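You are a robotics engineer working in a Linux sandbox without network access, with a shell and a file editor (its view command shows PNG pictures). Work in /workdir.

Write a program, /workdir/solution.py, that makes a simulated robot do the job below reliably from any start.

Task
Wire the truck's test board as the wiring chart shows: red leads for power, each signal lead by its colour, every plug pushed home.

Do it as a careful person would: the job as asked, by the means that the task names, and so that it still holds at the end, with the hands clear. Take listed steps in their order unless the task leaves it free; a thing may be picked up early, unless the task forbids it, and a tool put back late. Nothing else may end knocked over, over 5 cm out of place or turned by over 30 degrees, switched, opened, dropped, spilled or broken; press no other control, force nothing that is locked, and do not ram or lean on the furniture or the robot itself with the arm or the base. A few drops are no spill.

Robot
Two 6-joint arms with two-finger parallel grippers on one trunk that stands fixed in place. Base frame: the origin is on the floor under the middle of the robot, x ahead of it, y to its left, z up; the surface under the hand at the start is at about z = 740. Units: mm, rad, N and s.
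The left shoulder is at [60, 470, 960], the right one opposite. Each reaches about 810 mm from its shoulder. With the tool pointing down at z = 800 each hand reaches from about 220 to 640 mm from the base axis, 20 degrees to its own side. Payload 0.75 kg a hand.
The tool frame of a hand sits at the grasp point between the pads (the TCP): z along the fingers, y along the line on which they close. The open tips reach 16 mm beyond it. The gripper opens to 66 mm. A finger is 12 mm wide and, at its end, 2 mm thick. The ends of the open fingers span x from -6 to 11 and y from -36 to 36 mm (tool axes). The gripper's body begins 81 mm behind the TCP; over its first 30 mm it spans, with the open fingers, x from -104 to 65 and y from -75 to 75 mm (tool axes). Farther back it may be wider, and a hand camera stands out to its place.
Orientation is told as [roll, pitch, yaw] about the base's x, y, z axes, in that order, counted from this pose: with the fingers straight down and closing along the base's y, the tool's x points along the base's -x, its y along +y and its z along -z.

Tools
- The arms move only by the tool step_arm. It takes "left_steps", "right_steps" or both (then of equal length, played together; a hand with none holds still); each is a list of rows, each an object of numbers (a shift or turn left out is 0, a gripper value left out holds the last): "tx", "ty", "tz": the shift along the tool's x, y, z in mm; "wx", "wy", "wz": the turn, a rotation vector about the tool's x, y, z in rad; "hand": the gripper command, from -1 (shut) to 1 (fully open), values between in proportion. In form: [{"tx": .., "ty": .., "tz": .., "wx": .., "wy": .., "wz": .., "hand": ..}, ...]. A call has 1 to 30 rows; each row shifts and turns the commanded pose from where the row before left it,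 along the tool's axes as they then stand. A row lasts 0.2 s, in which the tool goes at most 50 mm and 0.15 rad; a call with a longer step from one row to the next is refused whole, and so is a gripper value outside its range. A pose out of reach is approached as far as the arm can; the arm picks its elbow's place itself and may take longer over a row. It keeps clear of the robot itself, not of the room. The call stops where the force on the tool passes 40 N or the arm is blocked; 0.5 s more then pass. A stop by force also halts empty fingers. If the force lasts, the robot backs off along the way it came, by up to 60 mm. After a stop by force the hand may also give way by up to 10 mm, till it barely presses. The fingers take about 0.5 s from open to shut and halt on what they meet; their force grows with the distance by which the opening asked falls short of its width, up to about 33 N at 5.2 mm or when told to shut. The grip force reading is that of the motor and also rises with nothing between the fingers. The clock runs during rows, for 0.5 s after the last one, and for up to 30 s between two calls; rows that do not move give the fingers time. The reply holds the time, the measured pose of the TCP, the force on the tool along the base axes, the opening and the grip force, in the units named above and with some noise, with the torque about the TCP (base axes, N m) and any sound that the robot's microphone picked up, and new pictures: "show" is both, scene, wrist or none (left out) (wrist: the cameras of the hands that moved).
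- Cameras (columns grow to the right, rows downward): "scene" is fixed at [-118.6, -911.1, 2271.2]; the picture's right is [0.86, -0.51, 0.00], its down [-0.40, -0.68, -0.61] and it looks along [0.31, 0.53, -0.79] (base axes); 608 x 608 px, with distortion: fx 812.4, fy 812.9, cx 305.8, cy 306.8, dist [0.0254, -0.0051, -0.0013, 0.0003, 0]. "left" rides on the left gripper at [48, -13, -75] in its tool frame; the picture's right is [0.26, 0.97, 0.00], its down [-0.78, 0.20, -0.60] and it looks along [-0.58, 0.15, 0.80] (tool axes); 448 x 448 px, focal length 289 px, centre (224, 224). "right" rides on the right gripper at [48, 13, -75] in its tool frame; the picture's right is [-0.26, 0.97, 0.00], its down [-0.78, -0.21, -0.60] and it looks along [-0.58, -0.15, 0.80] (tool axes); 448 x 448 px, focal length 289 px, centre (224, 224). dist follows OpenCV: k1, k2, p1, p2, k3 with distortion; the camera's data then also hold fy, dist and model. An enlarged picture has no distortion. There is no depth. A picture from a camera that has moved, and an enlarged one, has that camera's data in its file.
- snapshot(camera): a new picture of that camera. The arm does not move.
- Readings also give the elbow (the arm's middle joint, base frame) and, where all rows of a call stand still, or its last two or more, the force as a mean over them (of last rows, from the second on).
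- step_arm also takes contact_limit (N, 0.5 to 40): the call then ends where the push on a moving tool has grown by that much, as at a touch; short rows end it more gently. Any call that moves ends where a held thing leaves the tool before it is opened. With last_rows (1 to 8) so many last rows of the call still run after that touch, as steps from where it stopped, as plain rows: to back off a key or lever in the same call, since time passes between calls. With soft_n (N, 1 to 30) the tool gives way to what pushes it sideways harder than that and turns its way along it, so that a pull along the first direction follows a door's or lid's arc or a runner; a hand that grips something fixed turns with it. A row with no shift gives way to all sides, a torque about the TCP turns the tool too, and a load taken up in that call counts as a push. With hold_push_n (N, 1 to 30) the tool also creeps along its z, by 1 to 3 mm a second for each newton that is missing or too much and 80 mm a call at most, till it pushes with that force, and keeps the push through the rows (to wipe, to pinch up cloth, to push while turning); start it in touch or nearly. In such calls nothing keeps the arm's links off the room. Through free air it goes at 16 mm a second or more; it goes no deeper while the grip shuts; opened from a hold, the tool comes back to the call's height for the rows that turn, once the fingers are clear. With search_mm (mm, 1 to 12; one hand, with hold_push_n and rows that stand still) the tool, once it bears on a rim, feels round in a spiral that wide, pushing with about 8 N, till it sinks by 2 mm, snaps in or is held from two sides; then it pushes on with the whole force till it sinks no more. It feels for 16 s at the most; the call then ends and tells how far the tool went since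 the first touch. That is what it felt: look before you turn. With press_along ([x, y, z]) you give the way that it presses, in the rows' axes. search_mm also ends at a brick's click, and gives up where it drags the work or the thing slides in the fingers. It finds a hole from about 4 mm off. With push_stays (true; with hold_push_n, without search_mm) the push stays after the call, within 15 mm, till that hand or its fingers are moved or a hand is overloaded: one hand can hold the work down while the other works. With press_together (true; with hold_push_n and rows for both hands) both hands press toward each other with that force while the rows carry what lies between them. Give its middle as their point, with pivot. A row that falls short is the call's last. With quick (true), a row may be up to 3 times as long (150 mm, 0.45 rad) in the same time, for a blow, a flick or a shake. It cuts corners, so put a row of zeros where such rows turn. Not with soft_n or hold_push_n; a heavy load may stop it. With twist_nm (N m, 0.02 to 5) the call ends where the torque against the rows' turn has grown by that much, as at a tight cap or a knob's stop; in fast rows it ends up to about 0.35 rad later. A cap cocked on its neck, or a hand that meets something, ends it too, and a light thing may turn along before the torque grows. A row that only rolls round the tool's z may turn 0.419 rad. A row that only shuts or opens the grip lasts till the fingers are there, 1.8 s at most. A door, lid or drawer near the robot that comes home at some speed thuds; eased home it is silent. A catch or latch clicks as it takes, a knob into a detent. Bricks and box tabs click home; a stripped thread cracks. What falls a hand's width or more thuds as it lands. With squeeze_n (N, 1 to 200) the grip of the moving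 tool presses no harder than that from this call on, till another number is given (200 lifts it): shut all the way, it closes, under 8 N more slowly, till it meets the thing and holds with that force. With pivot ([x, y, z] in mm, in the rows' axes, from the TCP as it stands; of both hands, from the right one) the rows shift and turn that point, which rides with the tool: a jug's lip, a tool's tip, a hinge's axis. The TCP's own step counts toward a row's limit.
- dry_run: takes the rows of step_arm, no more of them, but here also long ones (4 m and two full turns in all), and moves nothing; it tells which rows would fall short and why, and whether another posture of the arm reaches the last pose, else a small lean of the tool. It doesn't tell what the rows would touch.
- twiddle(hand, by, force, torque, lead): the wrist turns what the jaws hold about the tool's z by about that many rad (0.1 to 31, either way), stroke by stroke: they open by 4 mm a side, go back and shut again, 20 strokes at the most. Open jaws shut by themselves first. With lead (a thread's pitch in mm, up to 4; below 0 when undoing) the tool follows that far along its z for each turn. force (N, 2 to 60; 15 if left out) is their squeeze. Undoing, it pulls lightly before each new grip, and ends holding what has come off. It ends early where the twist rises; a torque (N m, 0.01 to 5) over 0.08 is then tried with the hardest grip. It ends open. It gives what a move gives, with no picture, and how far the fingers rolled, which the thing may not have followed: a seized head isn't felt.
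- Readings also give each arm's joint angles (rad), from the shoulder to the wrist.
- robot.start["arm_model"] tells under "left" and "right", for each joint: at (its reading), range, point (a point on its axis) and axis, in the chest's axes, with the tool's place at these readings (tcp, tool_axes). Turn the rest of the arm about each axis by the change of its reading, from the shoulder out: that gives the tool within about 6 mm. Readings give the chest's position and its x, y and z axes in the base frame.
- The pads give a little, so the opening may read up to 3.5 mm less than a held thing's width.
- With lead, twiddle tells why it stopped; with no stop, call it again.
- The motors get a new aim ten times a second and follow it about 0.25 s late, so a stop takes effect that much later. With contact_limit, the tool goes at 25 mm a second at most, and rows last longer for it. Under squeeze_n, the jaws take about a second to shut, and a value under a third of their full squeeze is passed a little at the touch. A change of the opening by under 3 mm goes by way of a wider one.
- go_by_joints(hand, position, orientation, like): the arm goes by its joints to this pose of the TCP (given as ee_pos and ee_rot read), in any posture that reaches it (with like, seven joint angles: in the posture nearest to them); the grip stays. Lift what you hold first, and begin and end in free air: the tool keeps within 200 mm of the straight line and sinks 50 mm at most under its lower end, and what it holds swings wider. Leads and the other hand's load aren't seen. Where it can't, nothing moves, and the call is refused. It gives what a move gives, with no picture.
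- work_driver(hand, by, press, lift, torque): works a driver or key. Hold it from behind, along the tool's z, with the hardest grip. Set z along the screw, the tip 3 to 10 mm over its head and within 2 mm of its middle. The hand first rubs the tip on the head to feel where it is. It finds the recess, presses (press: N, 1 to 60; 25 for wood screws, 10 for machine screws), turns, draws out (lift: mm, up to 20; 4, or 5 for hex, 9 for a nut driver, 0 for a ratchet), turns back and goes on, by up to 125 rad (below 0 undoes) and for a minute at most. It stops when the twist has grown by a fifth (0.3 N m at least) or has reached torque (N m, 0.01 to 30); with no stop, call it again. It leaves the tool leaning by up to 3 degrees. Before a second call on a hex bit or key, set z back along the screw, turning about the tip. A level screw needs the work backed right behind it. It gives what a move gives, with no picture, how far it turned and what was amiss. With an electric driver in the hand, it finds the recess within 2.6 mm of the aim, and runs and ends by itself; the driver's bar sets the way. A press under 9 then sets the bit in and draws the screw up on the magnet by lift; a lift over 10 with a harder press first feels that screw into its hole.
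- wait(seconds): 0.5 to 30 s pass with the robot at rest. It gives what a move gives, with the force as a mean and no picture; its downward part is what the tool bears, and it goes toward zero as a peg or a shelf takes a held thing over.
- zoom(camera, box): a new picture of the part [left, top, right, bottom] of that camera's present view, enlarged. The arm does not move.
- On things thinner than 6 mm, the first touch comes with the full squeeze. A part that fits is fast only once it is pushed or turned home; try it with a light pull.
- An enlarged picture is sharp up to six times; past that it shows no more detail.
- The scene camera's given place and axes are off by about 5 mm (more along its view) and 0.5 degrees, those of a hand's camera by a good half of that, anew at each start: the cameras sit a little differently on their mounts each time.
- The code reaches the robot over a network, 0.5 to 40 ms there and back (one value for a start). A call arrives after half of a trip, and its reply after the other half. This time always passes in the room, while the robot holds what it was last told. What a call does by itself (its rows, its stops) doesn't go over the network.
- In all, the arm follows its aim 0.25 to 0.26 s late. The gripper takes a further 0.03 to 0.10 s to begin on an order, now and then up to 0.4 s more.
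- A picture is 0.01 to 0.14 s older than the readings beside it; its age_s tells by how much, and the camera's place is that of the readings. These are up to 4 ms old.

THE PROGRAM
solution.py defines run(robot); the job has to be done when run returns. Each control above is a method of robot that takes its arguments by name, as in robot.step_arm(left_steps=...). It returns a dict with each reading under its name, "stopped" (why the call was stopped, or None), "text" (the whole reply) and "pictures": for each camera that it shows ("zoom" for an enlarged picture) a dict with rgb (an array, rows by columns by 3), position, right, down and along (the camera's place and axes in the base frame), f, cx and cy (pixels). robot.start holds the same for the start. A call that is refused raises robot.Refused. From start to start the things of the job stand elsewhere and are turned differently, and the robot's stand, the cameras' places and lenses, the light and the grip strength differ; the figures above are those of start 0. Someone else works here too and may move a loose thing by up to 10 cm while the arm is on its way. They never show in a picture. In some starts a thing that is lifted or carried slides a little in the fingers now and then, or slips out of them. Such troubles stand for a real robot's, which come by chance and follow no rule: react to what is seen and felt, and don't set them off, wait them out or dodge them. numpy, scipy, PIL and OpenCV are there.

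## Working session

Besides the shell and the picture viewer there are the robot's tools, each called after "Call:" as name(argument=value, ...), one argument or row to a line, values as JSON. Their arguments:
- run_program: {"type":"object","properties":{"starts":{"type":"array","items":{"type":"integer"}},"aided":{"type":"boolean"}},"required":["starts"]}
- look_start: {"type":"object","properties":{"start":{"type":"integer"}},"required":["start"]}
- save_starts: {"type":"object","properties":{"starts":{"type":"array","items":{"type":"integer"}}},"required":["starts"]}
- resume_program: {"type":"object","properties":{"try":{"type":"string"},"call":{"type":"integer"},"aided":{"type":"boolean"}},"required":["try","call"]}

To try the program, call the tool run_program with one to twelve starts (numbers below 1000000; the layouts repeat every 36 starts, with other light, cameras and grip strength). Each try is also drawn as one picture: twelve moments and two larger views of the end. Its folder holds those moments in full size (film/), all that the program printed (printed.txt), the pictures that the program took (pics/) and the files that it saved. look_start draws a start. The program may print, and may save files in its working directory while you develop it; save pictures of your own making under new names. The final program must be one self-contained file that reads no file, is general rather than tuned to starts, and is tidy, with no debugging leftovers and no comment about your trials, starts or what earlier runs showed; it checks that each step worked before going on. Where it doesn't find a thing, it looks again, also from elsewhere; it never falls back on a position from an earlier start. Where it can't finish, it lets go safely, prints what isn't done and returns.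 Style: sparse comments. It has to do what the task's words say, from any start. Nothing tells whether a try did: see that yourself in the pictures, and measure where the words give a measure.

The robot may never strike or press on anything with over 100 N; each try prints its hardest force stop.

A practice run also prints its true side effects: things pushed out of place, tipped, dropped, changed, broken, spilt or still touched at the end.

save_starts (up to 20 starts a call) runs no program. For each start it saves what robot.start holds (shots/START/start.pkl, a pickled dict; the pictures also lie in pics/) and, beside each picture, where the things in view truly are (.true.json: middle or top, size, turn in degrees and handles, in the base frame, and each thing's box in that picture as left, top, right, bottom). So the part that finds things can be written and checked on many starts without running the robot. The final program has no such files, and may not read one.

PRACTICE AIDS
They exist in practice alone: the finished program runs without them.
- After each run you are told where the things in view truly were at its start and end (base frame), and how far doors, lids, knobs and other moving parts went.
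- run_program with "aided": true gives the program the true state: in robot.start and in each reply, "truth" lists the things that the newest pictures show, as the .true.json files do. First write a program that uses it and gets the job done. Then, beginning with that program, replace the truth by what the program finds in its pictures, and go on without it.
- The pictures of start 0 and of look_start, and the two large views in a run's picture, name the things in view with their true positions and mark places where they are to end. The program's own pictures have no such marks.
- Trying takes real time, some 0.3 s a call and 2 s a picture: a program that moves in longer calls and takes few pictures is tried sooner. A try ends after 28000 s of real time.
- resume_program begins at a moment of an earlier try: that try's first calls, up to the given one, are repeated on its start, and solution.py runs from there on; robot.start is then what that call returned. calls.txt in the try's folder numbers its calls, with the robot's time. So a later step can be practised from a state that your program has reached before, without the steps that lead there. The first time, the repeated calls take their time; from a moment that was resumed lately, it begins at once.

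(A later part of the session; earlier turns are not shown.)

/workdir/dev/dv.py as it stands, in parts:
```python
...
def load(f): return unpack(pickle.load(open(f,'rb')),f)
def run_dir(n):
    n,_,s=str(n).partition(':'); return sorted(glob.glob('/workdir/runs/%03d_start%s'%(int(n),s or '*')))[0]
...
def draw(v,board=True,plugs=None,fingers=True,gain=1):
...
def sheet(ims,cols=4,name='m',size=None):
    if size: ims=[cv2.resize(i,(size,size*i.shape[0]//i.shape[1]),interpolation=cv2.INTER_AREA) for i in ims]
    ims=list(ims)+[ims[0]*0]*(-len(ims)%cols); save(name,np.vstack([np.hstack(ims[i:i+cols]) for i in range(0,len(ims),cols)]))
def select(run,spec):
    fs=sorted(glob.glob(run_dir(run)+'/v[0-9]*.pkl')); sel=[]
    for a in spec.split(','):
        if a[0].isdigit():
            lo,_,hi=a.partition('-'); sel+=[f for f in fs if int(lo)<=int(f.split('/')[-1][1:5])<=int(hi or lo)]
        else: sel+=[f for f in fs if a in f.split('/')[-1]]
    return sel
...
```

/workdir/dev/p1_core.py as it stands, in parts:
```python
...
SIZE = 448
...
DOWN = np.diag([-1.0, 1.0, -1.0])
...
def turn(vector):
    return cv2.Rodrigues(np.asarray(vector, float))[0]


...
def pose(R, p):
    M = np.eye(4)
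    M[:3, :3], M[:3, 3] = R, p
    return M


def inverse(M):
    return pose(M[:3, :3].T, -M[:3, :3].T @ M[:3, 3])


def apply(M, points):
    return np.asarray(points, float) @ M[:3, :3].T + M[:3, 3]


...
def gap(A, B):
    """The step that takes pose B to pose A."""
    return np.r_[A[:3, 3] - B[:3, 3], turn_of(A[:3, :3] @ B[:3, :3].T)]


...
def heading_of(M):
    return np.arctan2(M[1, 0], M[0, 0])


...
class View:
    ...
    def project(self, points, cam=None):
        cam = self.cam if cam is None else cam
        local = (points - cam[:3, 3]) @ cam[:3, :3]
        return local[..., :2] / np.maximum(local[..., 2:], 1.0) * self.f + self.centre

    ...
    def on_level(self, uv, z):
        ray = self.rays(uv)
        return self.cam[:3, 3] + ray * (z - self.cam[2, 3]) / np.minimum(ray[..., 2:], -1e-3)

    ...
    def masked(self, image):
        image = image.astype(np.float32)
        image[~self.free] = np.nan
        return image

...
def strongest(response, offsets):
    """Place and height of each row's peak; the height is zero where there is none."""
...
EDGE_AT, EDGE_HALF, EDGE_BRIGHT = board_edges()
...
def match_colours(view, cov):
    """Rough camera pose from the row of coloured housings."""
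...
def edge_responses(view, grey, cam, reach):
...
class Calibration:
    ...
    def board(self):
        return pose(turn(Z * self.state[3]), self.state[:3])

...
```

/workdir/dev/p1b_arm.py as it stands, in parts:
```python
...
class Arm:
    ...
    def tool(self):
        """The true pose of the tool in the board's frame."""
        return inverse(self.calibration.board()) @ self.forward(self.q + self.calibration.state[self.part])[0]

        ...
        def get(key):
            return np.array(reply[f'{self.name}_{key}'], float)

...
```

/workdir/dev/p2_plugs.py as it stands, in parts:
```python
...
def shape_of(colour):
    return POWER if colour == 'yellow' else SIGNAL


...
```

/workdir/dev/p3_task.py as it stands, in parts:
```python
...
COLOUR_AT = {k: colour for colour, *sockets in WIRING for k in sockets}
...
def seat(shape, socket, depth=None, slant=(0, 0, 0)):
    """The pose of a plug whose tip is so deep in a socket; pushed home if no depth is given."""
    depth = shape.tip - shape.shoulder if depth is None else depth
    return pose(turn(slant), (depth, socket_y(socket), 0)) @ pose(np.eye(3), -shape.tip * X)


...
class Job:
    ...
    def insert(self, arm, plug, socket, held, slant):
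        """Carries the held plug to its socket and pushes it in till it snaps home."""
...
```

View /workdir/out/m.png

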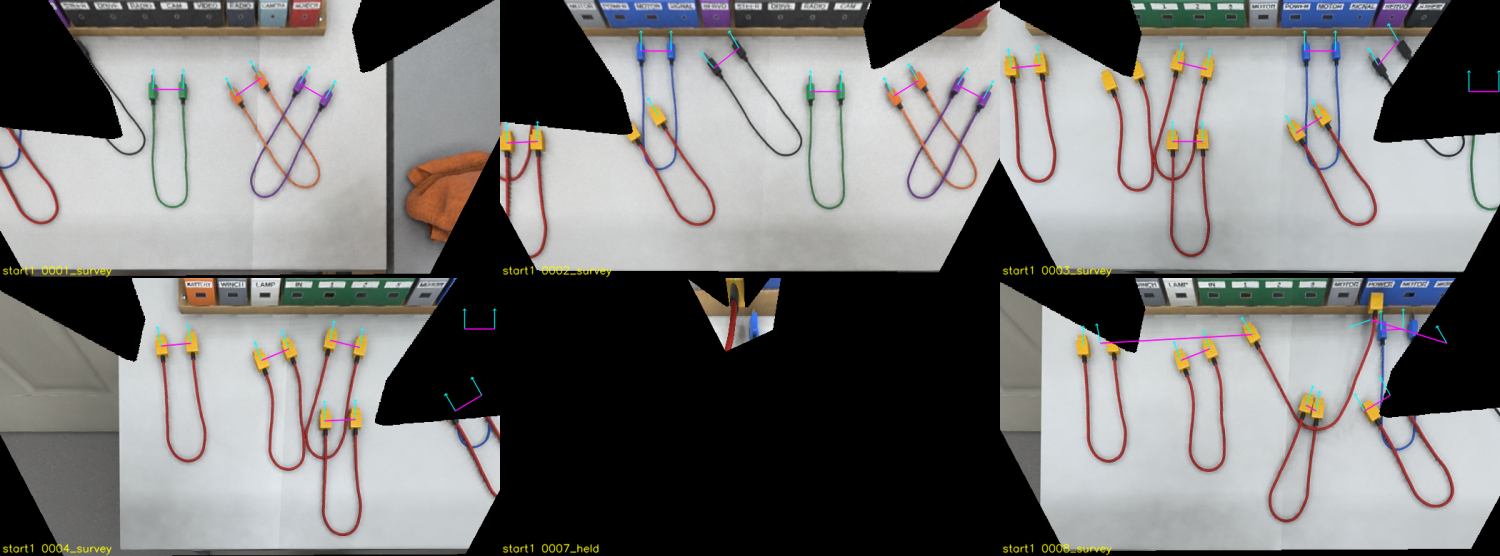

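```bash
cd /workdir && cat > dev/o8.py <<'E'
import sys; sys.path.insert(0,'/workdir/dev')
from dv import *
ims=[]
for f in select(sys.argv[1],sys.argv[2]):
    v=load(f)
    for w in v.all:
        w.file=f
        ims.append(draw(w,True,[],True,1.2)); print(f[-16:],w.cam[:3,3],gap(w.cam,w.tool@w.mount)*[1,1,1,57,57,57],w.board[:3,3],np.degrees(heading_of(w.board)),w.name,w.q)
sheet(ims,4)
E
python3 dev/o8.py 17:1 2,3,4,8
```

```text
v0002_survey.pkl [-378.34 -107.79  426.19] [-0.   -0.   -0.01 -0.02  0.   -0.  ] [542.34 -64.9  772.26] -0.8094435438114672 right [ 1.12 -0.08  1.43 -0.05  1.74  0.86]
v0002_survey.pkl [-378.34 -107.79  426.19] [-0.   -0.   -0.01 -0.02  0.   -0.  ] [542.34 -64.9  772.26] -0.8094435438114672 right [ 1.12 -0.08  1.43 -0.05  1.74  0.86]
v0003_survey.pkl [-378.05  112.27  427.7 ] [-0.    0.04  0.    0.05  0.    0.04] [542.61 -65.36 772.52] -0.8361008163830095 left [ 1.25  0.32  0.88 -0.06  1.87  0.92]
v0003_survey.pkl [-378.05  112.27  427.7 ] [-0.    0.04  0.    0.05  0.    0.04] [542.61 -65.36 772.52] -0.8361008163830095 left [ 1.25  0.32  0.88 -0.06  1.87  0.92]
v0004_survey.pkl [-378.04  334.1   426.85] [ 0.  0. -0.  0.  0. -0.] [541.07 -63.44 772.18] -0.6443824817586915 left [ 0.94 -0.4   1.73 -0.01  1.71  0.63]
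v0004_survey.pkl [-378.04  334.1   426.85] [ 0.  0. -0.  0.  0. -0.] [541.07 -63.44 772.18] -0.6443824817586915 left [ 0.94 -0.4   1.73 -0.01  1.71  0.63]
v0008_survey.pkl [-378.46  207.47  431.16] [-0.02 -0.05  0.03 -0.1  -0.01 -0.03] [537.84 -59.91 772.48] -0.26907547076276883 left [ 1.16 -0.04  1.38 -0.06  1.72  0.86]
v0008_survey.pkl [-378.46  207.47  431.16] [-0.02 -0.05  0.03 -0.1  -0.01 -0.03] [537.84 -59.91 772.48] -0.26907547076276883 left [ 1.16 -0.04  1.38 -0.06  1.72  0.86]
```

View /workdir/out/m.png

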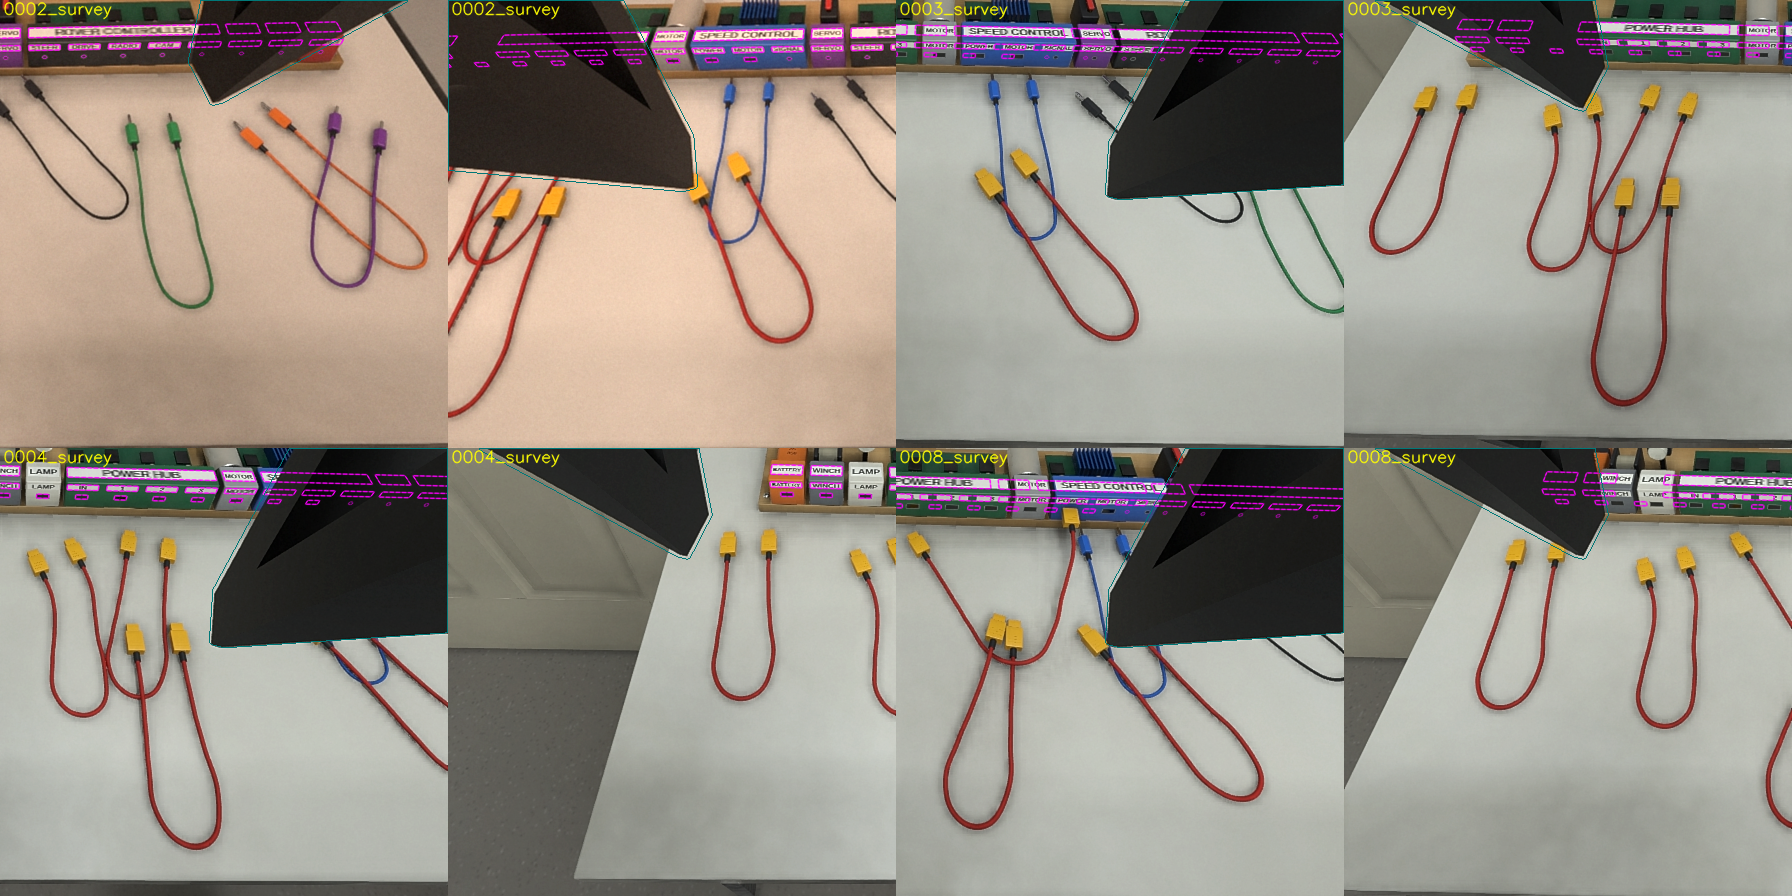

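```bash
cd /workdir && python3 dev/n.py 17:1 474 725 full | grep -v "push\|pairs\|survey"; python3 dev/dv.py 17:1 72-74,81-90,92-94,103-108
```

```text
== 017_start1
477 v71 PLAN yellow 6 [-128 146.6] -20 deg cost 0.4 left lean 20 [-0 -0 -0]
482 v72 hover [-129.5 147.2 -28.3] [0.4 5.3 -16.4]
484 v73 close 0.92 [-130.1 147.5 -27.6] [0.9 5.2 -16.4]
485 v73 down [0.6 -3.2 8.4] [-5.8 7.2 13.5]
486 v73 BAD GRIP 0.0
489 v74 down [0 -6.3 4.2] [2 -4.6 8.2]
490 v74 BAD GRIP 0.0
497 v76 PLAN yellow 6 [-112 163.7] -20 deg cost 0.4 left lean 20 [-0 -0 -0]
502 v77 hover [-111.4 163.4 -28.8] [0.4 2.4 -17 ]
504 v78 close 0.95 [-112 164 -28.6] [0.8 2 -17 ]
505 v78 down [-0.2 -2.6 4 ] [-3.8 4.5 8.4]
511 v79 held 0.92 [-0.3 0 16.7] [-3.8 0 -0.7] [2.6 3.8 -1.4] 14.8
511 v79 front (True, True) [-8.9 -0.8 -0.4] crowd 0.0
514 v79 pre [-2.6 -0.5 -0.5]
516 v79 try [0.7 -1.9 0.6] [-4.2 3.6 0.7]
522 v79 HOME 6
526 v80 PLAN yellow 8 [-120 81] -60 deg cost 8.5 left lean 30 [-1.4 -0 -2.9]
531 v81 hover [-119.3 81.6 -29.2] [0.6 -0.2 -62.4]
533 v82 close 0.78 [-119.6 81.9 -28.9] [-0.1 -0.8 -62.9]
534 v82 down [0.6 0.4 1.4] [-2.2 2.5 2.5]
541 v83 held 0.83 [2.6 0.1 14.3] [0.4 0.1 -1.9] [-0 0.4 -0.2] 14.8
541 v83 front (False, True) [-23.6 -8.6 -1.6] crowd 0.0
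544 v83 pre [-15 -15.1 -0.9]
547 v83 try [-11.8 -16 0.5] [-5.4 0.8 1.5]
553 v85 held 0.83 [2.6 0.1 14.5] [-0 0 0.2] [0.3 -0 -0.1] 14.8
553 v85 front (False, False) [-19.6 -10.3 0.3] crowd 0.0
556 v85 pre [-15.7 -13.1 -0.6]
559 v85 try [-15.7 -14.9 -2.7] [-9.5 2.4 1.1]
565 v87 held 0.86 [2.6 0.1 14.3] [0.1 -0 -0.2] [-0.3 0.2 0 ] 14.8
565 v87 front (False, False) [-20.4 -9 0.6] crowd 0.0
568 v87 pre [-16.3 -11.8 -0.6]
570 v87 try [-13.3 -13.1 -3.8] [-8.5 1.9 0.2]
576 v89 held 0.88 [2.5 0.1 14.5] [-0.1 0 0.2] [-0.1 -0.2 0.2] 14.8
576 v89 front (False, True) [-18.9 -7.1 -1.6] crowd 0.0
580 v89 pre [-13.8 -9.7 0.1]
582 v89 try [-13.8 -11.8 -4.3] [-11.4 3.9 1.5]
600 v91 PLAN yellow 8 [-94 79.3] -60 deg cost 7.0 left lean 30 [-1.4 -0 -2.9]
605 v92 hover [-92.1 80.3 -28.5] [0.2 0.4 -60.2]
607 v93 close 0.94 [-93 81.6 -27.6] [0 -0.3 -60.2]
609 v93 down [12.8 7.4 7.8] [-3 5.6 9.7]
610 v93 BAD GRIP 0.0
613 v94 down [8.1 6.5 0.1] [1.4 -0.4 2 ]
614 v94 BAD GRIP 0.0
621 v96 PLAN yellow 8 [-96 63.9] -60 deg cost 6.6 left lean 30 [-1.4 -0 -2.9]
626 v97 hover [-93 65.3 -28.4] [-0.1 0.2 -56 ]
628 v98 close 0.94 [-94.1 66.3 -27.5] [0.1 -0.2 -56 ]
630 v98 down [7 0.6 8.4] [-2.9 5.9 9.9]
631 v98 BAD GRIP 0.0
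635 v99 down [4.1 0.6 1.6] [1.8 -0.9 -1 ]
636 v99 BAD GRIP 4.2
642 v101 PLAN yellow 8 [-86 54.7] -60 deg cost 6.1 left lean 30 [-1.4 -0 -2.9]
644 v101 STOP left None ['left hand out of reach, approached as far as the arm can'] [1.3 0.7 0.3 -0.1 2.1 0.9] [1 -1.9 0.8]
646 v102 PLAN yellow 8 [-86 54.8] -60 deg cost 6.1 left lean 30 [-1.4 -0 -2.9]
651 v103 hover [-82.1 61.8 -29.4] [0.6 0.9 -57 ]
653 v104 close 0.88 [-82.2 62.4 -29.3] [0.5 0 -56.9]
655 v104 down [-0.5 0.6 1.6] [-1.7 3.1 2.5]
661 v105 held 0.75 [-1.2 -0 16.8] [-2.8 -0 -0 ] [-1.5 1.3 0.2] 14.8
661 v105 front (False, False) [-15 -0.8 0.1] crowd 0.0
665 v105 pre [-6.5 -3.9 -0.5]
667 v105 try [-2.2 -5 -0.2] [-3.8 1.5 1.1]
672 v105 STOP left stopped in row 2 (left hand): the arm was blocked; the commanded pose is now the measured one [] [0.9 1 0.9 -0.5 0.8 1.1] [-0.7 0.7 0.5]
674 v105 STOP left stopped in row 4 (left hand): the arm was blocked; the commanded pose is now the measured one [] [0.9 1 0.9 -0.5 0.8 1.1] [0.8 0.1 -1 ]
677 v107 held 0.90 [0.7 0.2 16.8] [1.9 0.2 0.1] [0 5.6 -0.8] 14.8
677 v107 front (False, True) [-16.2 3.8 -5.1] crowd 0.0
680 v107 pre [-2.7 -1.9 1.8]
682 v107 try [-0.5 -3 0.4] [-5.5 1.6 1.3]
688 v109 held 0.88 [0.8 0.1 16.7] [0 -0 -0.1] [-0.1 0.1 0.2] 14.8
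688 v109 front (False, False) [-11.4 2.4 -3.4] crowd 0.0
691 v109 pre [-3.1 -1.5 3.4]
693 v109 try [-0.6 -2.9 0.9] [-4.8 1.9 1 ]
699 v111 held 0.87 [0.8 0.1 16.7] [0 -0 0] [0.2 -0 0.1] 14.8
699 v111 front (False, False) [-11.4 2.7 -3.7] crowd 0.0
702 v111 pre [-2.9 -1.3 3.8]
704 v111 try [-0 -3 0.7] [-5.1 2.5 0.5]
717 v112 HEARD pop
722 v112 EMPTY 0 0.0
722 v112 EMPTY 10 0.0
722 v112 EMPTY 9 0.0
722 v112 EMPTY 6 0.01529019852549873
722 v113 PLAN black 10 [-10 22] 180 deg cost 23.2 right lean 25 [-90 -38 -63]
```

View /workdir/out/m.png

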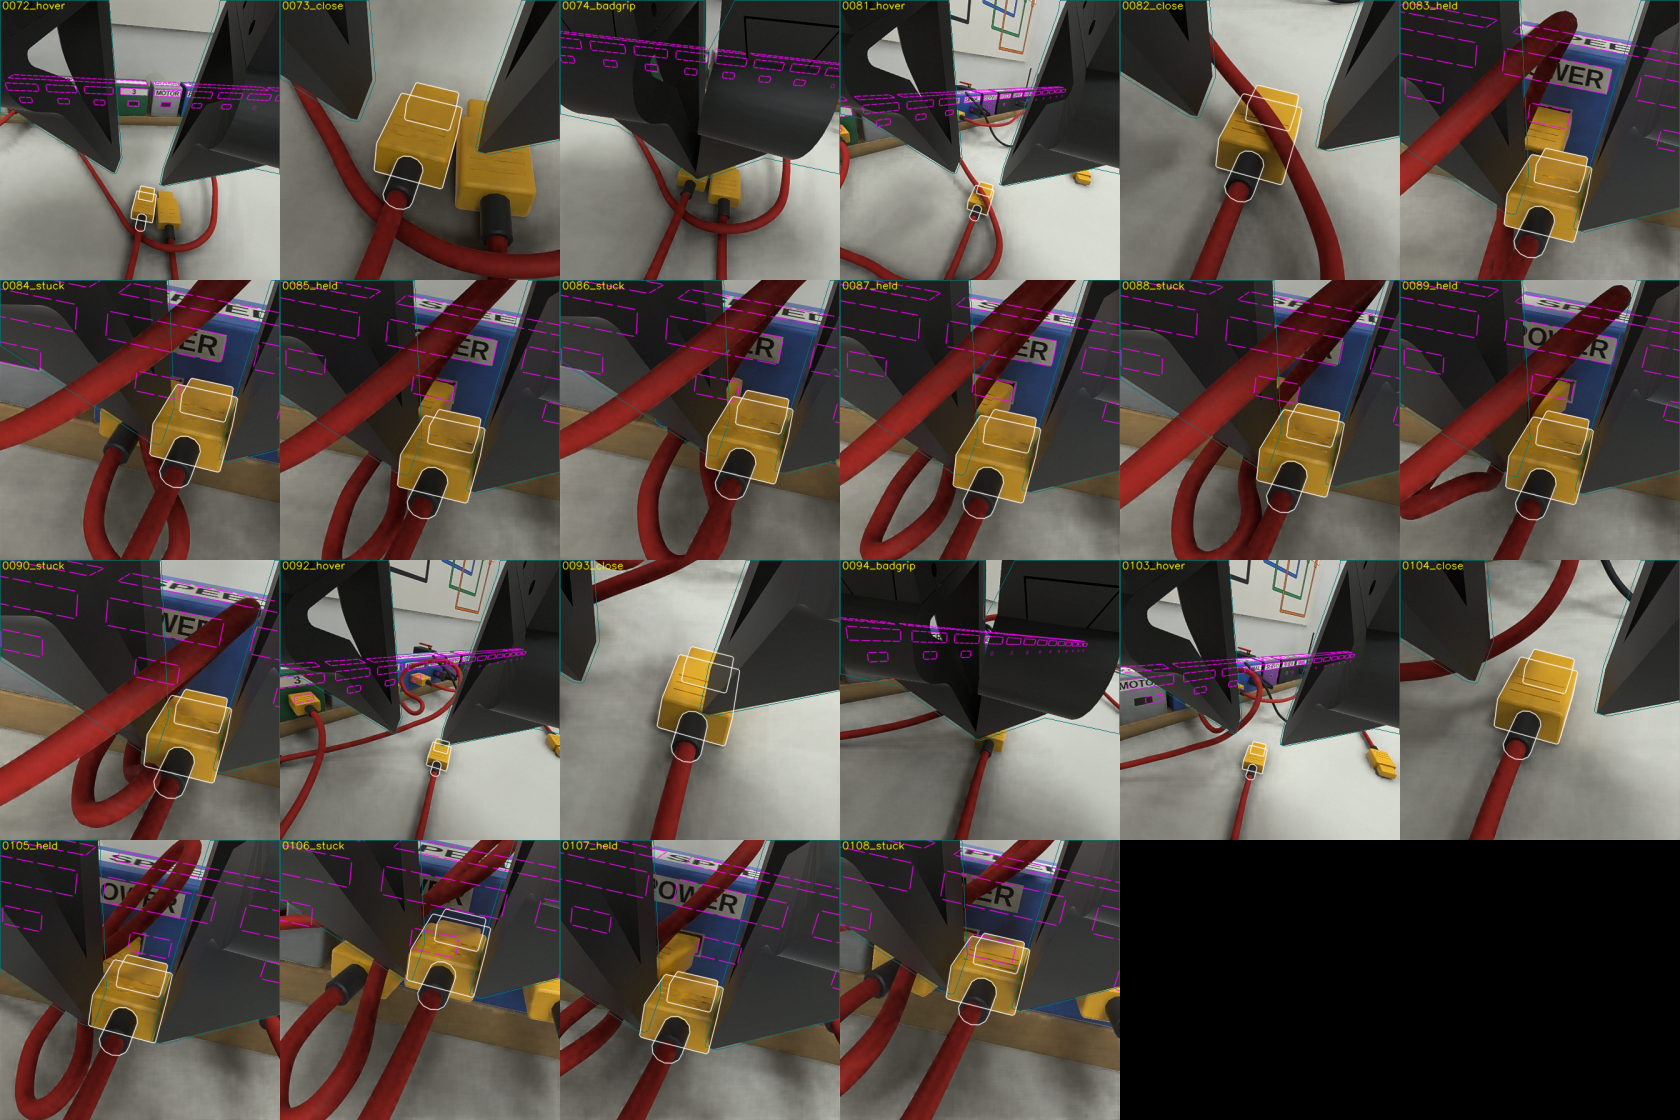

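```bash
cd /workdir && cat > dev/o9.py <<'E'
import sys; sys.path.insert(0,'/workdir/dev')
from dv import *
start,log,moves=pickle.load(open(run_dir(sys.argv[1])+'/log.pkl','rb'))
t0,t1=float(sys.argv[2]),float(sys.argv[3])
base=set(start)|{'stopped','heard'}
keys=collections.Counter(k for _,_,r,_ in log for k in r); print({k:v for k,v in keys.items() if k not in base})
cmd={n:pose(Rotation.from_euler('xyz',start[n+'_ee_rot']).as_matrix()@DOWN,start[n+'_ee_pos']) for n in ('left','right')}
for name,kw,r,dt in log:
    for n in cmd:
        rows=kw.get(n+'_steps')
        if rows:
            for row in rows: cmd[n]=cmd[n]@pose(turn([row.get(k,0) for k in ('wx','wy','wz')]),[row.get(k,0) for k in ('tx','ty','tz')])
            M=pose(Rotation.from_euler('xyz',r[n+'_ee_rot']).as_matrix()@DOWN,r[n+'_ee_pos'])
            if t0<r['clock']<t1: print(r['clock'],n,len(rows),gap(cmd[n],M)*[1,1,1,57,57,57],r[n+'_contact_force'],r['stopped'] or '',{k:v for k,v in r.items() if k not in base and not k.startswith(('left_','right_'))} or '')
            if r['stopped'] or any('reach' in k for k in r): cmd[n]=M
E
python3 dev/o9.py 17:1 575 650
```

```text
{'1.37 times; it has an f, cx and cy of its own': 2, "left joints allow a turn about the tool's z of": 212, 'taken': 64, '2.00 times; it has an f, cx and cy of its own': 2, "right joints allow a turn about the tool's z of": 211, '1.84 times; it has an f, cx and cy of its own': 100, '2.64 times; it has an f, cx and cy of its own': 29, 'left_mean force': 51, 'right_mean force': 51, '2.36 times; it has an f, cx and cy of its own': 29, 'left hand out of reach, approached as far as the arm can': 1, 'stops so far': 81, 'stopped in row 2 (left hand)': 1, 'stopped in row 4 (left hand)': 1, 'stopped in row 6 (right hand)': 1}
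576.4 left 8 [16.8  20.92 -0.98  0.09 -0.26  2.27] [-3.7, 0.7, 0.4]  {"left joints allow a turn about the tool's z of": [4.014, -1.92]}
579.8 left 12 [22.84 25.03 -1.49  0.35 -0.48  2.43] [-8.1, 2.2, 0.9]  {"left joints allow a turn about the tool's z of": [4.014, -1.92]}
581.9 left 8 [28.92 28.66  2.46  0.25 -1.35  2.46] [-11.4, 3.9, 1.5]  {"left joints allow a turn about the tool's z of": [4.014, -1.92]}
582.8 left 2 [39.19 37.33  5.72  0.35 -2.04  3.39] [-12.9, 2.4, -0.3]  {"left joints allow a turn about the tool's z of": [4.014, -1.92]}
583.7 left 2 [49.07 48.25  8.44  0.64 -2.39  4.24] [-14.4, -2.9, -1.5]  {"left joints allow a turn about the tool's z of": [4.014, -1.92]}
584.6 left 2 [58.56 59.33 10.79  1.08 -2.57  5.36] [-13.3, -6.4, -1.3]  {"left joints allow a turn about the tool's z of": [4.014, -1.92]}
585.5 left 2 [14.86 15.65  5.46 -0.25 -0.65  1.44] [-1.4, -2.8, -1.1]  {"left joints allow a turn about the tool's z of": [4.014, -1.92]}
587.7 left 8 [19.41 23.72 -0.75  0.   -0.46  2.51] [-5.8, 0.2, -0.4]  {"left joints allow a turn about the tool's z of": [4.014, -1.92]}
591.8 left 18 [-2.5   3.4  -4.27  0.17  0.16 -0.03] [0.3, 0.1, 1.6]  {"left joints allow a turn about the tool's z of": [2.443, -3.491]}
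593.5 left 6 [-3.87  0.92 -4.48 -0.24  0.47 -0.25] [-1.8, 2.6, 3.4]  {"left joints allow a turn about the tool's z of": [2.443, -3.665]}
594.2 left 1 [ 6.12 12.71  1.82  0.29 -0.43  0.82] [1.3, -3.1, 0.8]  {"left joints allow a turn about the tool's z of": [2.618, -3.491]}
595.1 left 1 [ 2.02  8.21  1.82 -0.03 -0.34  0.39] [0.9, -3.3, 1.1]  {"left joints allow a turn about the tool's z of": [2.618, -3.491]}
596.3 left 3 [-0.03  4.69  8.39 -0.65 -0.49  0.2 ] [1.3, -1.6, -1.3]  {"left joints allow a turn about the tool's z of": [2.618, -3.491]}
599.6 left 14 [-0.49  3.   -1.61  0.22  0.33  0.26] [-1.5, 4.3, -3.2]  {"left joints allow a turn about the tool's z of": [3.84, -2.094]}
604.6 left 18 [-2.7   5.76 -5.9   0.21  0.25  0.18] [0.1, -0.8, 0.6]  {"left joints allow a turn about the tool's z of": [2.443, -3.491]}
607.1 left 7 [-0.77  1.41 -1.84 -0.35 -0.27 -0.05] [-1.0, 1.9, 1.7]  {"left joints allow a turn about the tool's z of": [2.443, -3.491]}
608.9 left 6 [ -7.17   0.11 -10.06   0.56   0.32  -0.79] [-3.0, 5.6, 9.7]  {"left joints allow a turn about the tool's z of": [2.443, -3.665]}
609.8 left 1 [-2.77  6.11 -9.56  0.49  0.44 -0.19] [-2.8, 2.7, 7.1]  {"left joints allow a turn about the tool's z of": [2.443, -3.665]}
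612.0 left 1 [ -3.67   5.61 -10.06   0.49   0.55  -0.31] [1.0, 0.6, 0.6]  {"left joints allow a turn about the tool's z of": [2.443, -3.491]}
613.3 left 4 [-5.61  4.11 -6.08  0.49  0.53 -0.44] [1.4, -0.4, 2.0]  {"left joints allow a turn about the tool's z of": [2.443, -3.491]}
614.2 left 1 [-4.01  4.51 -5.08  0.35  0.44 -0.16] [-0.1, 0.0, 0.5]  {"left joints allow a turn about the tool's z of": [2.443, -3.491]}
615.1 left 1 [-3.61  4.81 -4.98  0.5   0.3  -0.33] [-0.4, -0.4, 0.7]  {"left joints allow a turn about the tool's z of": [2.443, -3.491]}
615.9 left 1 [-0.04  3.74  2.07 -0.14 -0.25  0.32] [0.0, -0.5, 0.2]  {"left joints allow a turn about the tool's z of": [2.443, -3.491]}
616.6 left 1 [-0.04  3.74  2.17 -0.14 -0.25  0.32] [0.7, -1.1, 0.2]  {"left joints allow a turn about the tool's z of": [2.443, -3.491]}
617.7 left 3 [ 0.09  3.2  10.65 -0.71 -0.89  0.17] [1.8, -2.2, -1.3]  {"left joints allow a turn about the tool's z of": [2.443, -3.665]}
621.0 left 14 [-0.81  2.86  0.92 -0.15  0.27  0.11] [-1.1, 4.3, -2.7]  {"left joints allow a turn about the tool's z of": [3.84, -2.094]}
626.0 left 18 [-1.98  3.65 -3.97  0.07  0.   -0.27] [-0.6, 0.6, 1.1]  {"left joints allow a turn about the tool's z of": [2.618, -3.491]}
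628.5 left 7 [ 0.07  0.93 -1.7  -0.43 -0.26  0.07] [-2.0, 2.0, 1.2]  {"left joints allow a turn about the tool's z of": [2.793, -3.316]}
630.3 left 6 [-4.45  2.23 -9.74  0.26  0.37 -0.32] [-2.9, 5.9, 9.9]  {"left joints allow a turn about the tool's z of": [2.793, -3.316]}
631.2 left 1 [-0.35  7.43 -9.14  0.41  0.35  0.14] [-3.0, 2.9, 7.0]  {"left joints allow a turn about the tool's z of": [2.793, -3.316]}
633.4 left 1 [-0.85  7.33 -9.34  0.24  0.59  0.18] [1.4, -0.6, -0.6]  {"left joints allow a turn about the tool's z of": [2.793, -3.316]}
634.7 left 4 [ 1.6   4.6   6.9  -0.66 -0.53  0.25] [1.8, -0.9, -1.0]  {"left joints allow a turn about the tool's z of": [2.793, -3.316]}
635.6 left 1 [ 1.3   4.3   6.8  -0.61 -0.49  0.13] [1.0, -0.2, -0.1]  {"left joints allow a turn about the tool's z of": [2.793, -3.316]}
636.5 left 1 [ 0.9   4.    6.8  -0.35 -0.67  0.26] [1.0, -2.1, -1.2]  {"left joints allow a turn about the tool's z of": [2.793, -3.316]}
637.2 left 1 [ 2.99  3.38  3.53 -0.55 -0.52  0.34] [-1.2, 1.2, -0.1]  {"left joints allow a turn about the tool's z of": [2.793, -3.316]}
638.0 left 1 [ 2.89  3.38  3.43 -0.43 -0.67  0.23] [-1.4, 0.7, -0.4]  {"left joints allow a turn about the tool's z of": [2.793, -3.316]}
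639.1 left 3 [ 1.22  3.05 11.96 -0.69 -0.62  0.04] [2.5, -2.4, -1.7]  {"left joints allow a turn about the tool's z of": [2.618, -3.316]}
642.4 left 14 [-1.51  2.67  2.46 -0.33  0.38  0.18] [-0.4, 1.0, -0.6]  {"left joints allow a turn about the tool's z of": [0.0, 0.0]}
644.4 left 18 [ 219.95   36.47 -324.65  -15.84  -21.46  -38.39] [1.0, -1.9, 0.8]  {'left hand out of reach, approached as far as the arm can': 'row 1 (row 1: the arm is stretched; short by 5.0 mm and 0.035 rad)', "left joints allow a turn about the tool's z of": [3.84, -2.094]}
645.9 left 5 [ 1.08 -0.48 -2.3   0.49 -0.03 -0.08] [0.7, -1.8, 0.5]  {"left joints allow a turn about the tool's z of": [3.84, -2.094]}
```

```bash
cd /workdir && python3 dev/dv.py 17:0 73,77,105,109,113,159 top raw && cp out/m.png out/m2.png; python3 dev/dv.py 17:0 74-76,82-85,19,43,68,72,111
```

```text
(no output)
```

View /workdir/out/m2.png

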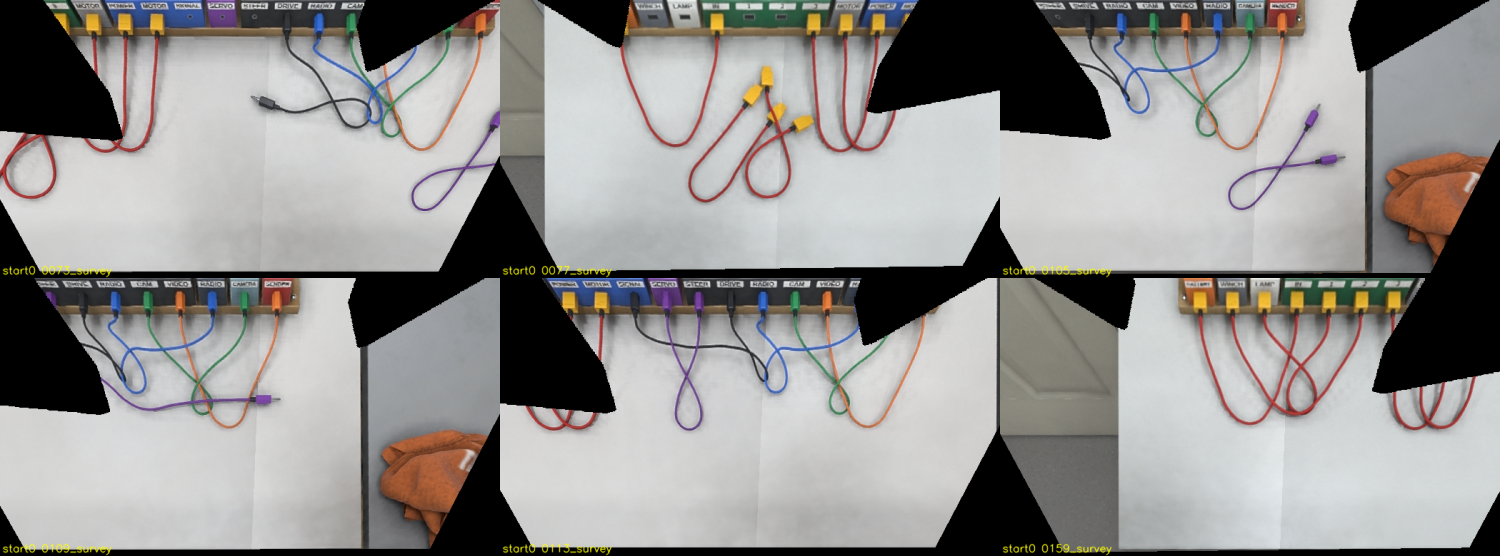

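View /workdir/out/m.png

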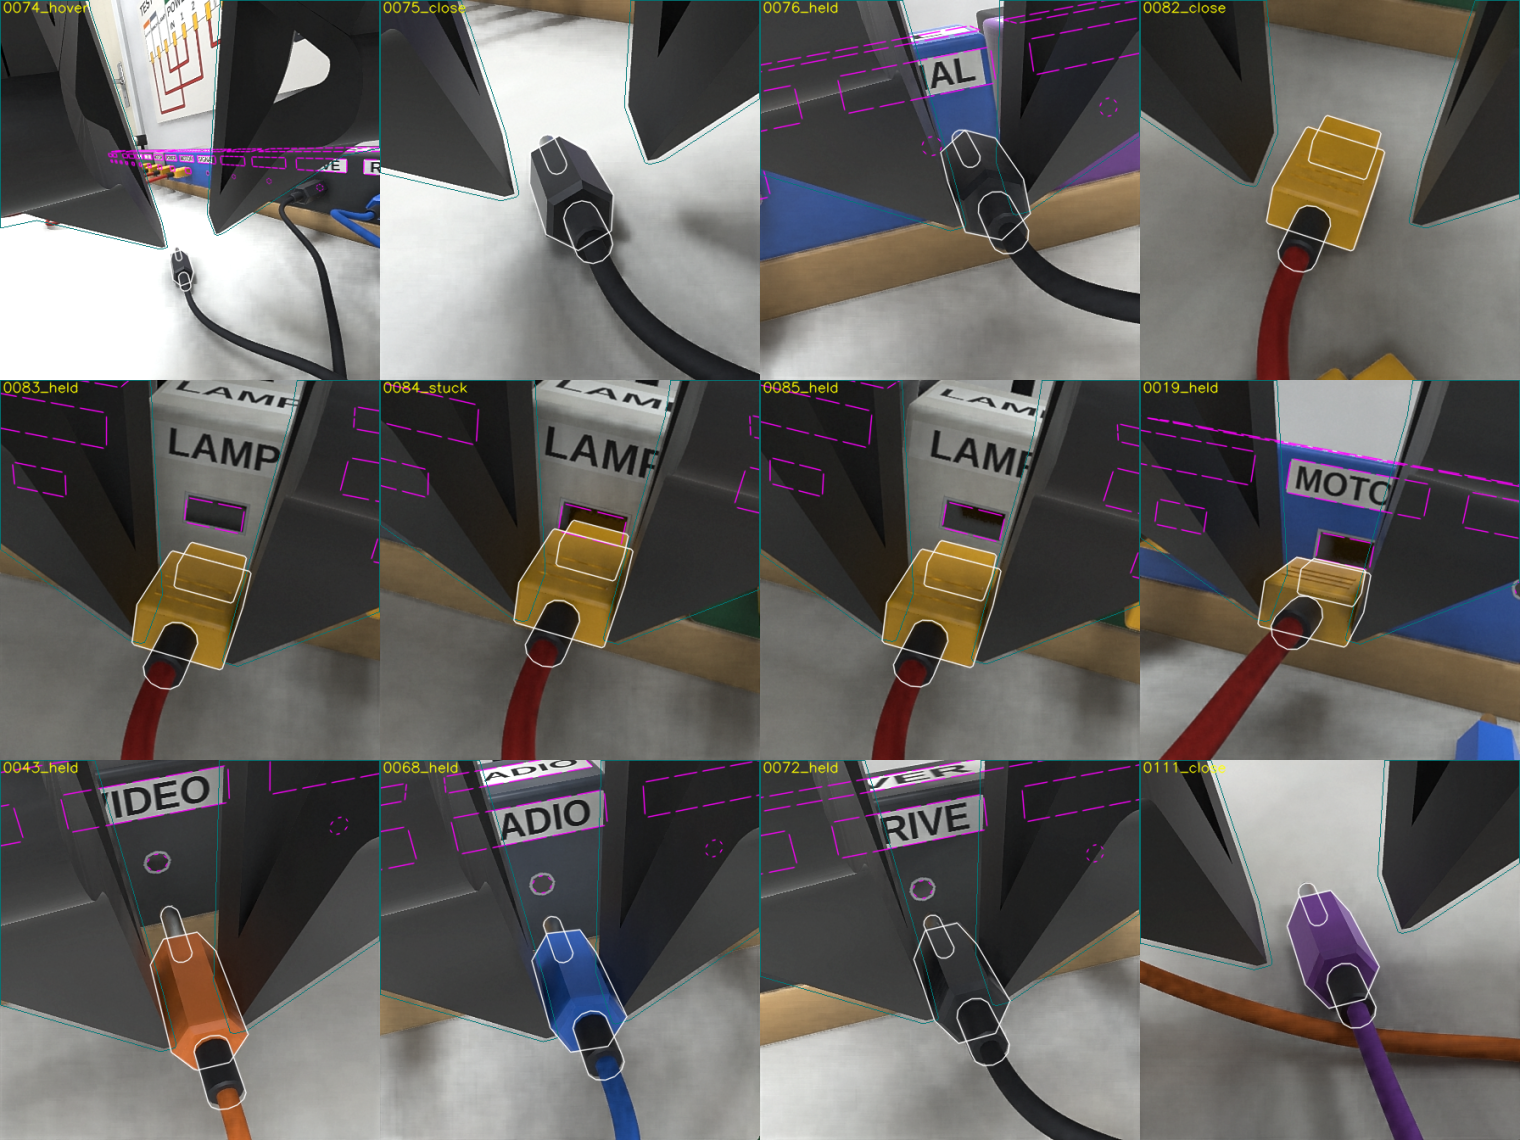

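```bash
cd /workdir && cat > dev/o10.py <<'E'
import sys,time; sys.path.insert(0,'/workdir/dev')
from dv import *
def shares(view,cam,reach=0.6):
    grey=view.masked(view.rgb.mean(2))
    uv=view.project(EDGE_AT,cam); chosen=np.flatnonzero(((uv>2)&(uv<SIZE-3)).all(1))
    response,offsets,J,scale=edge_responses(view,grey,cam,reach)
    place,height=strongest(response,offsets); vis=np.isfinite(response).all(1)
    good=(height>15)&(np.abs(place)<1.5*np.hypot(.1,.25/scale))
    side=np.abs(EDGE_BRIGHT[chosen,1])>.6
    return '%d/%d %d/%d'%((good&side).sum(),(vis&side).sum(),(good&~side).sum(),(vis&~side).sum())
def colour_score(view,cam):
    old=view.cam; view.cam=cam
    c,v=match_colours(view,np.diag(np.r_[[1.5]*3,[.02]*3]**2)); view.cam=old
    P=np.array([[0,cam[1,3],0.]]); return (view.on_level(view.project(P,c),0)-P)[0,:2],v
for f in select(sys.argv[1],sys.argv[2]):
    v=load(f); out=[]
    for w in v.all:
        t=time.time(); d,s=colour_score(w,w.cam); t=time.time()-t
        out.append('%s col %s %.2f %.2fs'%(shares(w,w.cam),d.round(1),s,t))
    print(f[-16:-4],' | '.join(out))
E
python3 dev/o10.py 17:1 survey | head -42
```

```text
v0001_survey 4/37 44/79 col [ 0.9 -5.2] 0.83 0.86s | 2/49 96/145 col [ 1.  -5.6] 0.87 0.79s
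v0002_survey 13/37 96/113 col [0.6 2. ] 0.86 0.87s | 34/46 120/145 col [ 0.6 -0.4] 0.86 0.88s
v0003_survey 2/48 97/152 col [ 0.6 -9.4] 0.85 0.87s | 3/27 76/115 col [ 0.6 -9.5] 0.85 0.92s
v0004_survey 25/36 112/146 col [0.2 0.4] 0.87 0.82s | 20/21 46/54 col [0.3 0.2] 0.79 0.86s
v0008_survey 7/40 74/162 col [  1.1 -17.7] 0.81 0.87s | 7/20 57/91 col [  1.1 -15.8] 0.84 0.92s
v0010_survey 19/35 97/136 col [0.6 0.2] 0.86 0.75s | 19/22 57/62 col [ 0.4 -0. ] 0.81 0.87s
v0013_survey 16/34 128/151 col [ 0.5 -0.2] 0.83 0.85s | 22/25 70/80 col [ 0.4 -0.2] 0.83 0.92s
v0017_survey 27/35 113/131 col [0.3 0.1] 0.84 0.67s | 17/17 48/52 col [ 0.2 -0.2] 0.76 0.85s
v0019_survey 14/34 130/154 col [0.5 0.4] 0.80 0.89s | 22/25 71/82 col [0.6 0.4] 0.79 0.96s
v0023_survey 0/33 79/158 col [ 0.6 -5.7] 0.82 0.80s | 4/22 73/95 col [ 0.6 -4.2] 0.81 0.97s
v0024_survey 16/27 53/62 col [0.7 0.4] 0.80 0.86s | 24/47 124/147 col [0.5 1.9] 0.88 0.77s
v0027_survey 18/25 45/52 col [ 0.7 -0.7] 0.77 0.88s | 27/48 113/140 col [ 0.5 -0.7] 0.88 0.78s
v0031_survey 2/27 35/58 col [ 0.8 -5.9] 0.79 0.88s | 4/48 90/139 col [ 0.6 -5.1] 0.86 0.79s
v0035_survey 2/39 59/90 col [ 0.7 -5.8] 0.82 0.95s | 4/44 90/135 col [ 0.8 -5.1] 0.86 0.88s
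v0039_survey 3/37 78/111 col [ 0.8 -2.7] 0.83 0.91s | 6/43 108/141 col [ 0.9 -6.9] 0.87 0.89s
v0043_survey 19/49 98/130 col [1. 2.] 0.85 0.92s | 26/42 114/147 col [0.9 0. ] 0.81 0.82s
v0047_survey 13/38 98/118 col [ 0.5 -1.1] 0.86 0.90s | 25/46 124/146 col [0.6 0.2] 0.80 0.89s
v0051_survey 20/50 99/137 col [0.8 2.2] 0.84 0.94s | 26/40 110/146 col [ 0.9 -0.2] 0.80 0.95s
v0055_survey 19/50 102/136 col [0.8 1.4] 0.83 0.93s | 24/40 106/146 col [ 0.8 -0.3] 0.81 0.88s
v0059_survey 17/52 117/143 col [0.9 0.9] 0.83 0.93s | 22/37 123/145 col [ 0.7 -0.4] 0.81 0.86s
v0060_survey 18/54 103/141 col [1.  1.6] 0.82 0.86s | 24/39 122/148 col [ 0.7 -0. ] 0.81 0.79s
v0064_survey 21/58 124/161 col [1.1 1.1] 0.81 0.83s | 19/35 125/157 col [1. 1.] 0.78 0.91s
v0065_survey 23/56 115/161 col [0.9 0.9] 0.80 0.92s | 19/35 117/159 col [0.8 0.8] 0.78 0.88s
v0066_survey 19/56 119/161 col [1.1 0.8] 0.80 0.89s | 21/33 121/161 col [ 1.  -0.1] 0.79 0.92s
v0067_survey 18/57 127/158 col [0.9 0.9] 0.79 0.89s | 20/32 117/159 col [0.8 0.4] 0.79 0.91s
v0068_survey 19/53 121/160 col [0.9 1.6] 0.80 0.88s | 21/34 122/155 col [ 1.1 -1.1] 0.78 0.89s
v0069_survey 25/56 126/161 col [0.9 0.8] 0.79 0.84s | 21/32 128/158 col [0.8 0.5] 0.79 0.91s
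v0070_survey 9/30 51/66 col [0.6 0.1] 0.75 0.86s | 18/44 117/145 col [0.7 2. ] 0.83 0.79s
v0071_survey 29/47 121/153 col [ 0.7 -1.1] 0.76 0.88s | 22/27 101/111 col [ 0.8 -0.2] 0.84 0.86s
v0076_survey 32/48 128/153 col [ 1.1 -1.3] 0.77 0.83s | 24/26 98/111 col [1.  1.5] 0.83 0.85s
v0080_survey 21/48 114/151 col [ 0.8 -1.3] 0.77 0.87s | 20/26 93/113 col [1.  1.6] 0.77 0.88s
v0091_survey 35/44 129/145 col [1.6 0.1] 0.76 0.76s | 20/26 100/116 col [1.4 0.4] 0.76 0.78s
v0096_survey 29/46 130/156 col [ 1.1 -0.1] 0.79 0.86s | 22/29 103/126 col [1.1 1.5] 0.74 0.85s
v0101_survey 26/44 132/165 col [1.1 0.7] 0.79 0.84s | 27/34 104/141 col [ 1.1 -0.1] 0.73 0.71s
v0102_survey 20/45 128/166 col [ 0.8 -1.6] 0.79 0.62s | 26/34 107/137 col [1.1 0.2] 0.73 0.75s
v0113_survey 4/45 110/149 col [ 1.  18.6] 0.75 0.84s | 13/35 100/139 col [ 1.  40.6] 0.70 0.93s
v0115_survey 11/47 107/149 col [ 0.9 25.8] 0.73 1.00s | 15/28 97/117 col [ 0.9 41.3] 0.72 0.91s
v0117_survey 1/41 87/125 col [-0.8 22.9] 0.79 0.86s | 7/25 64/99 col [-1.5 24.6] 0.70 0.88s
v0120_survey 6/44 50/157 col [ 0.9 23.2] 0.42 0.84s | 4/23 78/104 col [ 0.9 21.9] 0.74 0.87s
v0123_survey 22/56 125/161 col [1.1 0.7] 0.78 0.81s | 21/32 123/158 col [0.9 0.1] 0.77 0.85s
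v0125_survey 23/58 110/158 col [1.3 1. ] 0.79 0.86s | 23/37 102/154 col [1.  0.2] 0.75 0.86s
v0127_survey 19/58 105/156 col [1.1 1.4] 0.79 0.92s | 21/37 103/153 col [ 1.2 -1.5] 0.75 0.85s
```

```bash
cd /workdir && cat > dev/o11.py <<'E'
import sys; sys.path.insert(0,'/workdir/dev')
from dv import *
for r in sys.argv[1:]:
    start,log,moves=pickle.load(open(run_dir(r)+'/log.pkl','rb'))
    print([(int(r['clock']),n,r['heard']) for n,kw,r,dt in log if 'heard' in r])
    T=collections.defaultdict(lambda:[0,0.])
    for n,kw,r,dt in log: T[n][0]+=1; T[n][1]+=dt
    print(dict(T))
E
python3 dev/o11.py 17:0 17:1; cat > dev/o12.py <<'E'
import sys; sys.path.insert(0,'/workdir/dev')
from dv import *
k=int(sys.argv[3]); ims=[]
for f in select(sys.argv[1],sys.argv[2]):
    for w in load(f).all:
        M=seat(shape_of(COLOUR_AT[k]),k); uv=w.project(M[:3,3])
        if (uv>10).all() and (uv<SIZE-10).all() and w.free[int(uv[1]),int(uv[0])] and apply(inverse(w.cam),M[:3,3])[2]>30:
            r=45*w.f/apply(inverse(w.cam),M[:3,3])[2]; A=np.array([[-100/r,0,100+100/r*uv[0]],[0,-100/r,100+100/r*uv[1]]])
            im=cv2.warpAffine(np.clip(w.rgb,0,255).astype(np.uint8),A,(200,200),flags=cv2.INTER_CUBIC)
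            cv2.putText(im,f.split('/')[-1][1:-4],(3,14),0,.5,(255,255,0),1,cv2.LINE_AA); ims.append(im); break
sheet(ims[:32],8)
E
python3 dev/o12.py 17:0 20-170 9
```

```text
[(77, 'step_arm', 'snap'), (108, 'step_arm', 'snap'), (139, 'step_arm', 'snap'), (175, 'step_arm', 'snap'), (234, 'step_arm', 'snap'), (265, 'step_arm', 'snap'), (321, 'step_arm', 'snap'), (354, 'step_arm', 'snap'), (383, 'step_arm', 'snap'), (414, 'step_arm', 'snap'), (459, 'step_arm', 'snap'), (512, 'step_arm', 'snap'), (543, 'step_arm', 'snap'), (579, 'step_arm', 'snap'), (646, 'step_arm', 'snap'), (702, 'step_arm', 'snap'), (743, 'step_arm', 'snap'), (773, 'step_arm', 'snap'), (808, 'step_arm', 'snap'), (841, 'step_arm', 'snap')]
{'zoom': [182, 129.4383566379547], 'step_arm': [479, 1207.5070717334747], 'snapshot': [66, 60.074395418167114]}
[(48, 'step_arm', 'snap'), (110, 'step_arm', 'snap'), (149, 'step_arm', 'snap'), (206, 'step_arm', 'snap'), (234, 'step_arm', 'snap'), (262, 'step_arm', 'snap'), (292, 'step_arm', 'snap'), (322, 'step_arm', 'snap'), (352, 'step_arm', 'snap'), (382, 'step_arm', 'snap'), (413, 'step_arm', 'snap'), (446, 'step_arm', 'snap'), (519, 'step_arm', 'snap'), (717, 'step_arm', 'pop')]
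{'zoom': [162, 117.13409614562988], 'step_arm': [423, 1192.2419574260712], 'snapshot': [64, 53.45425534248352]}
```

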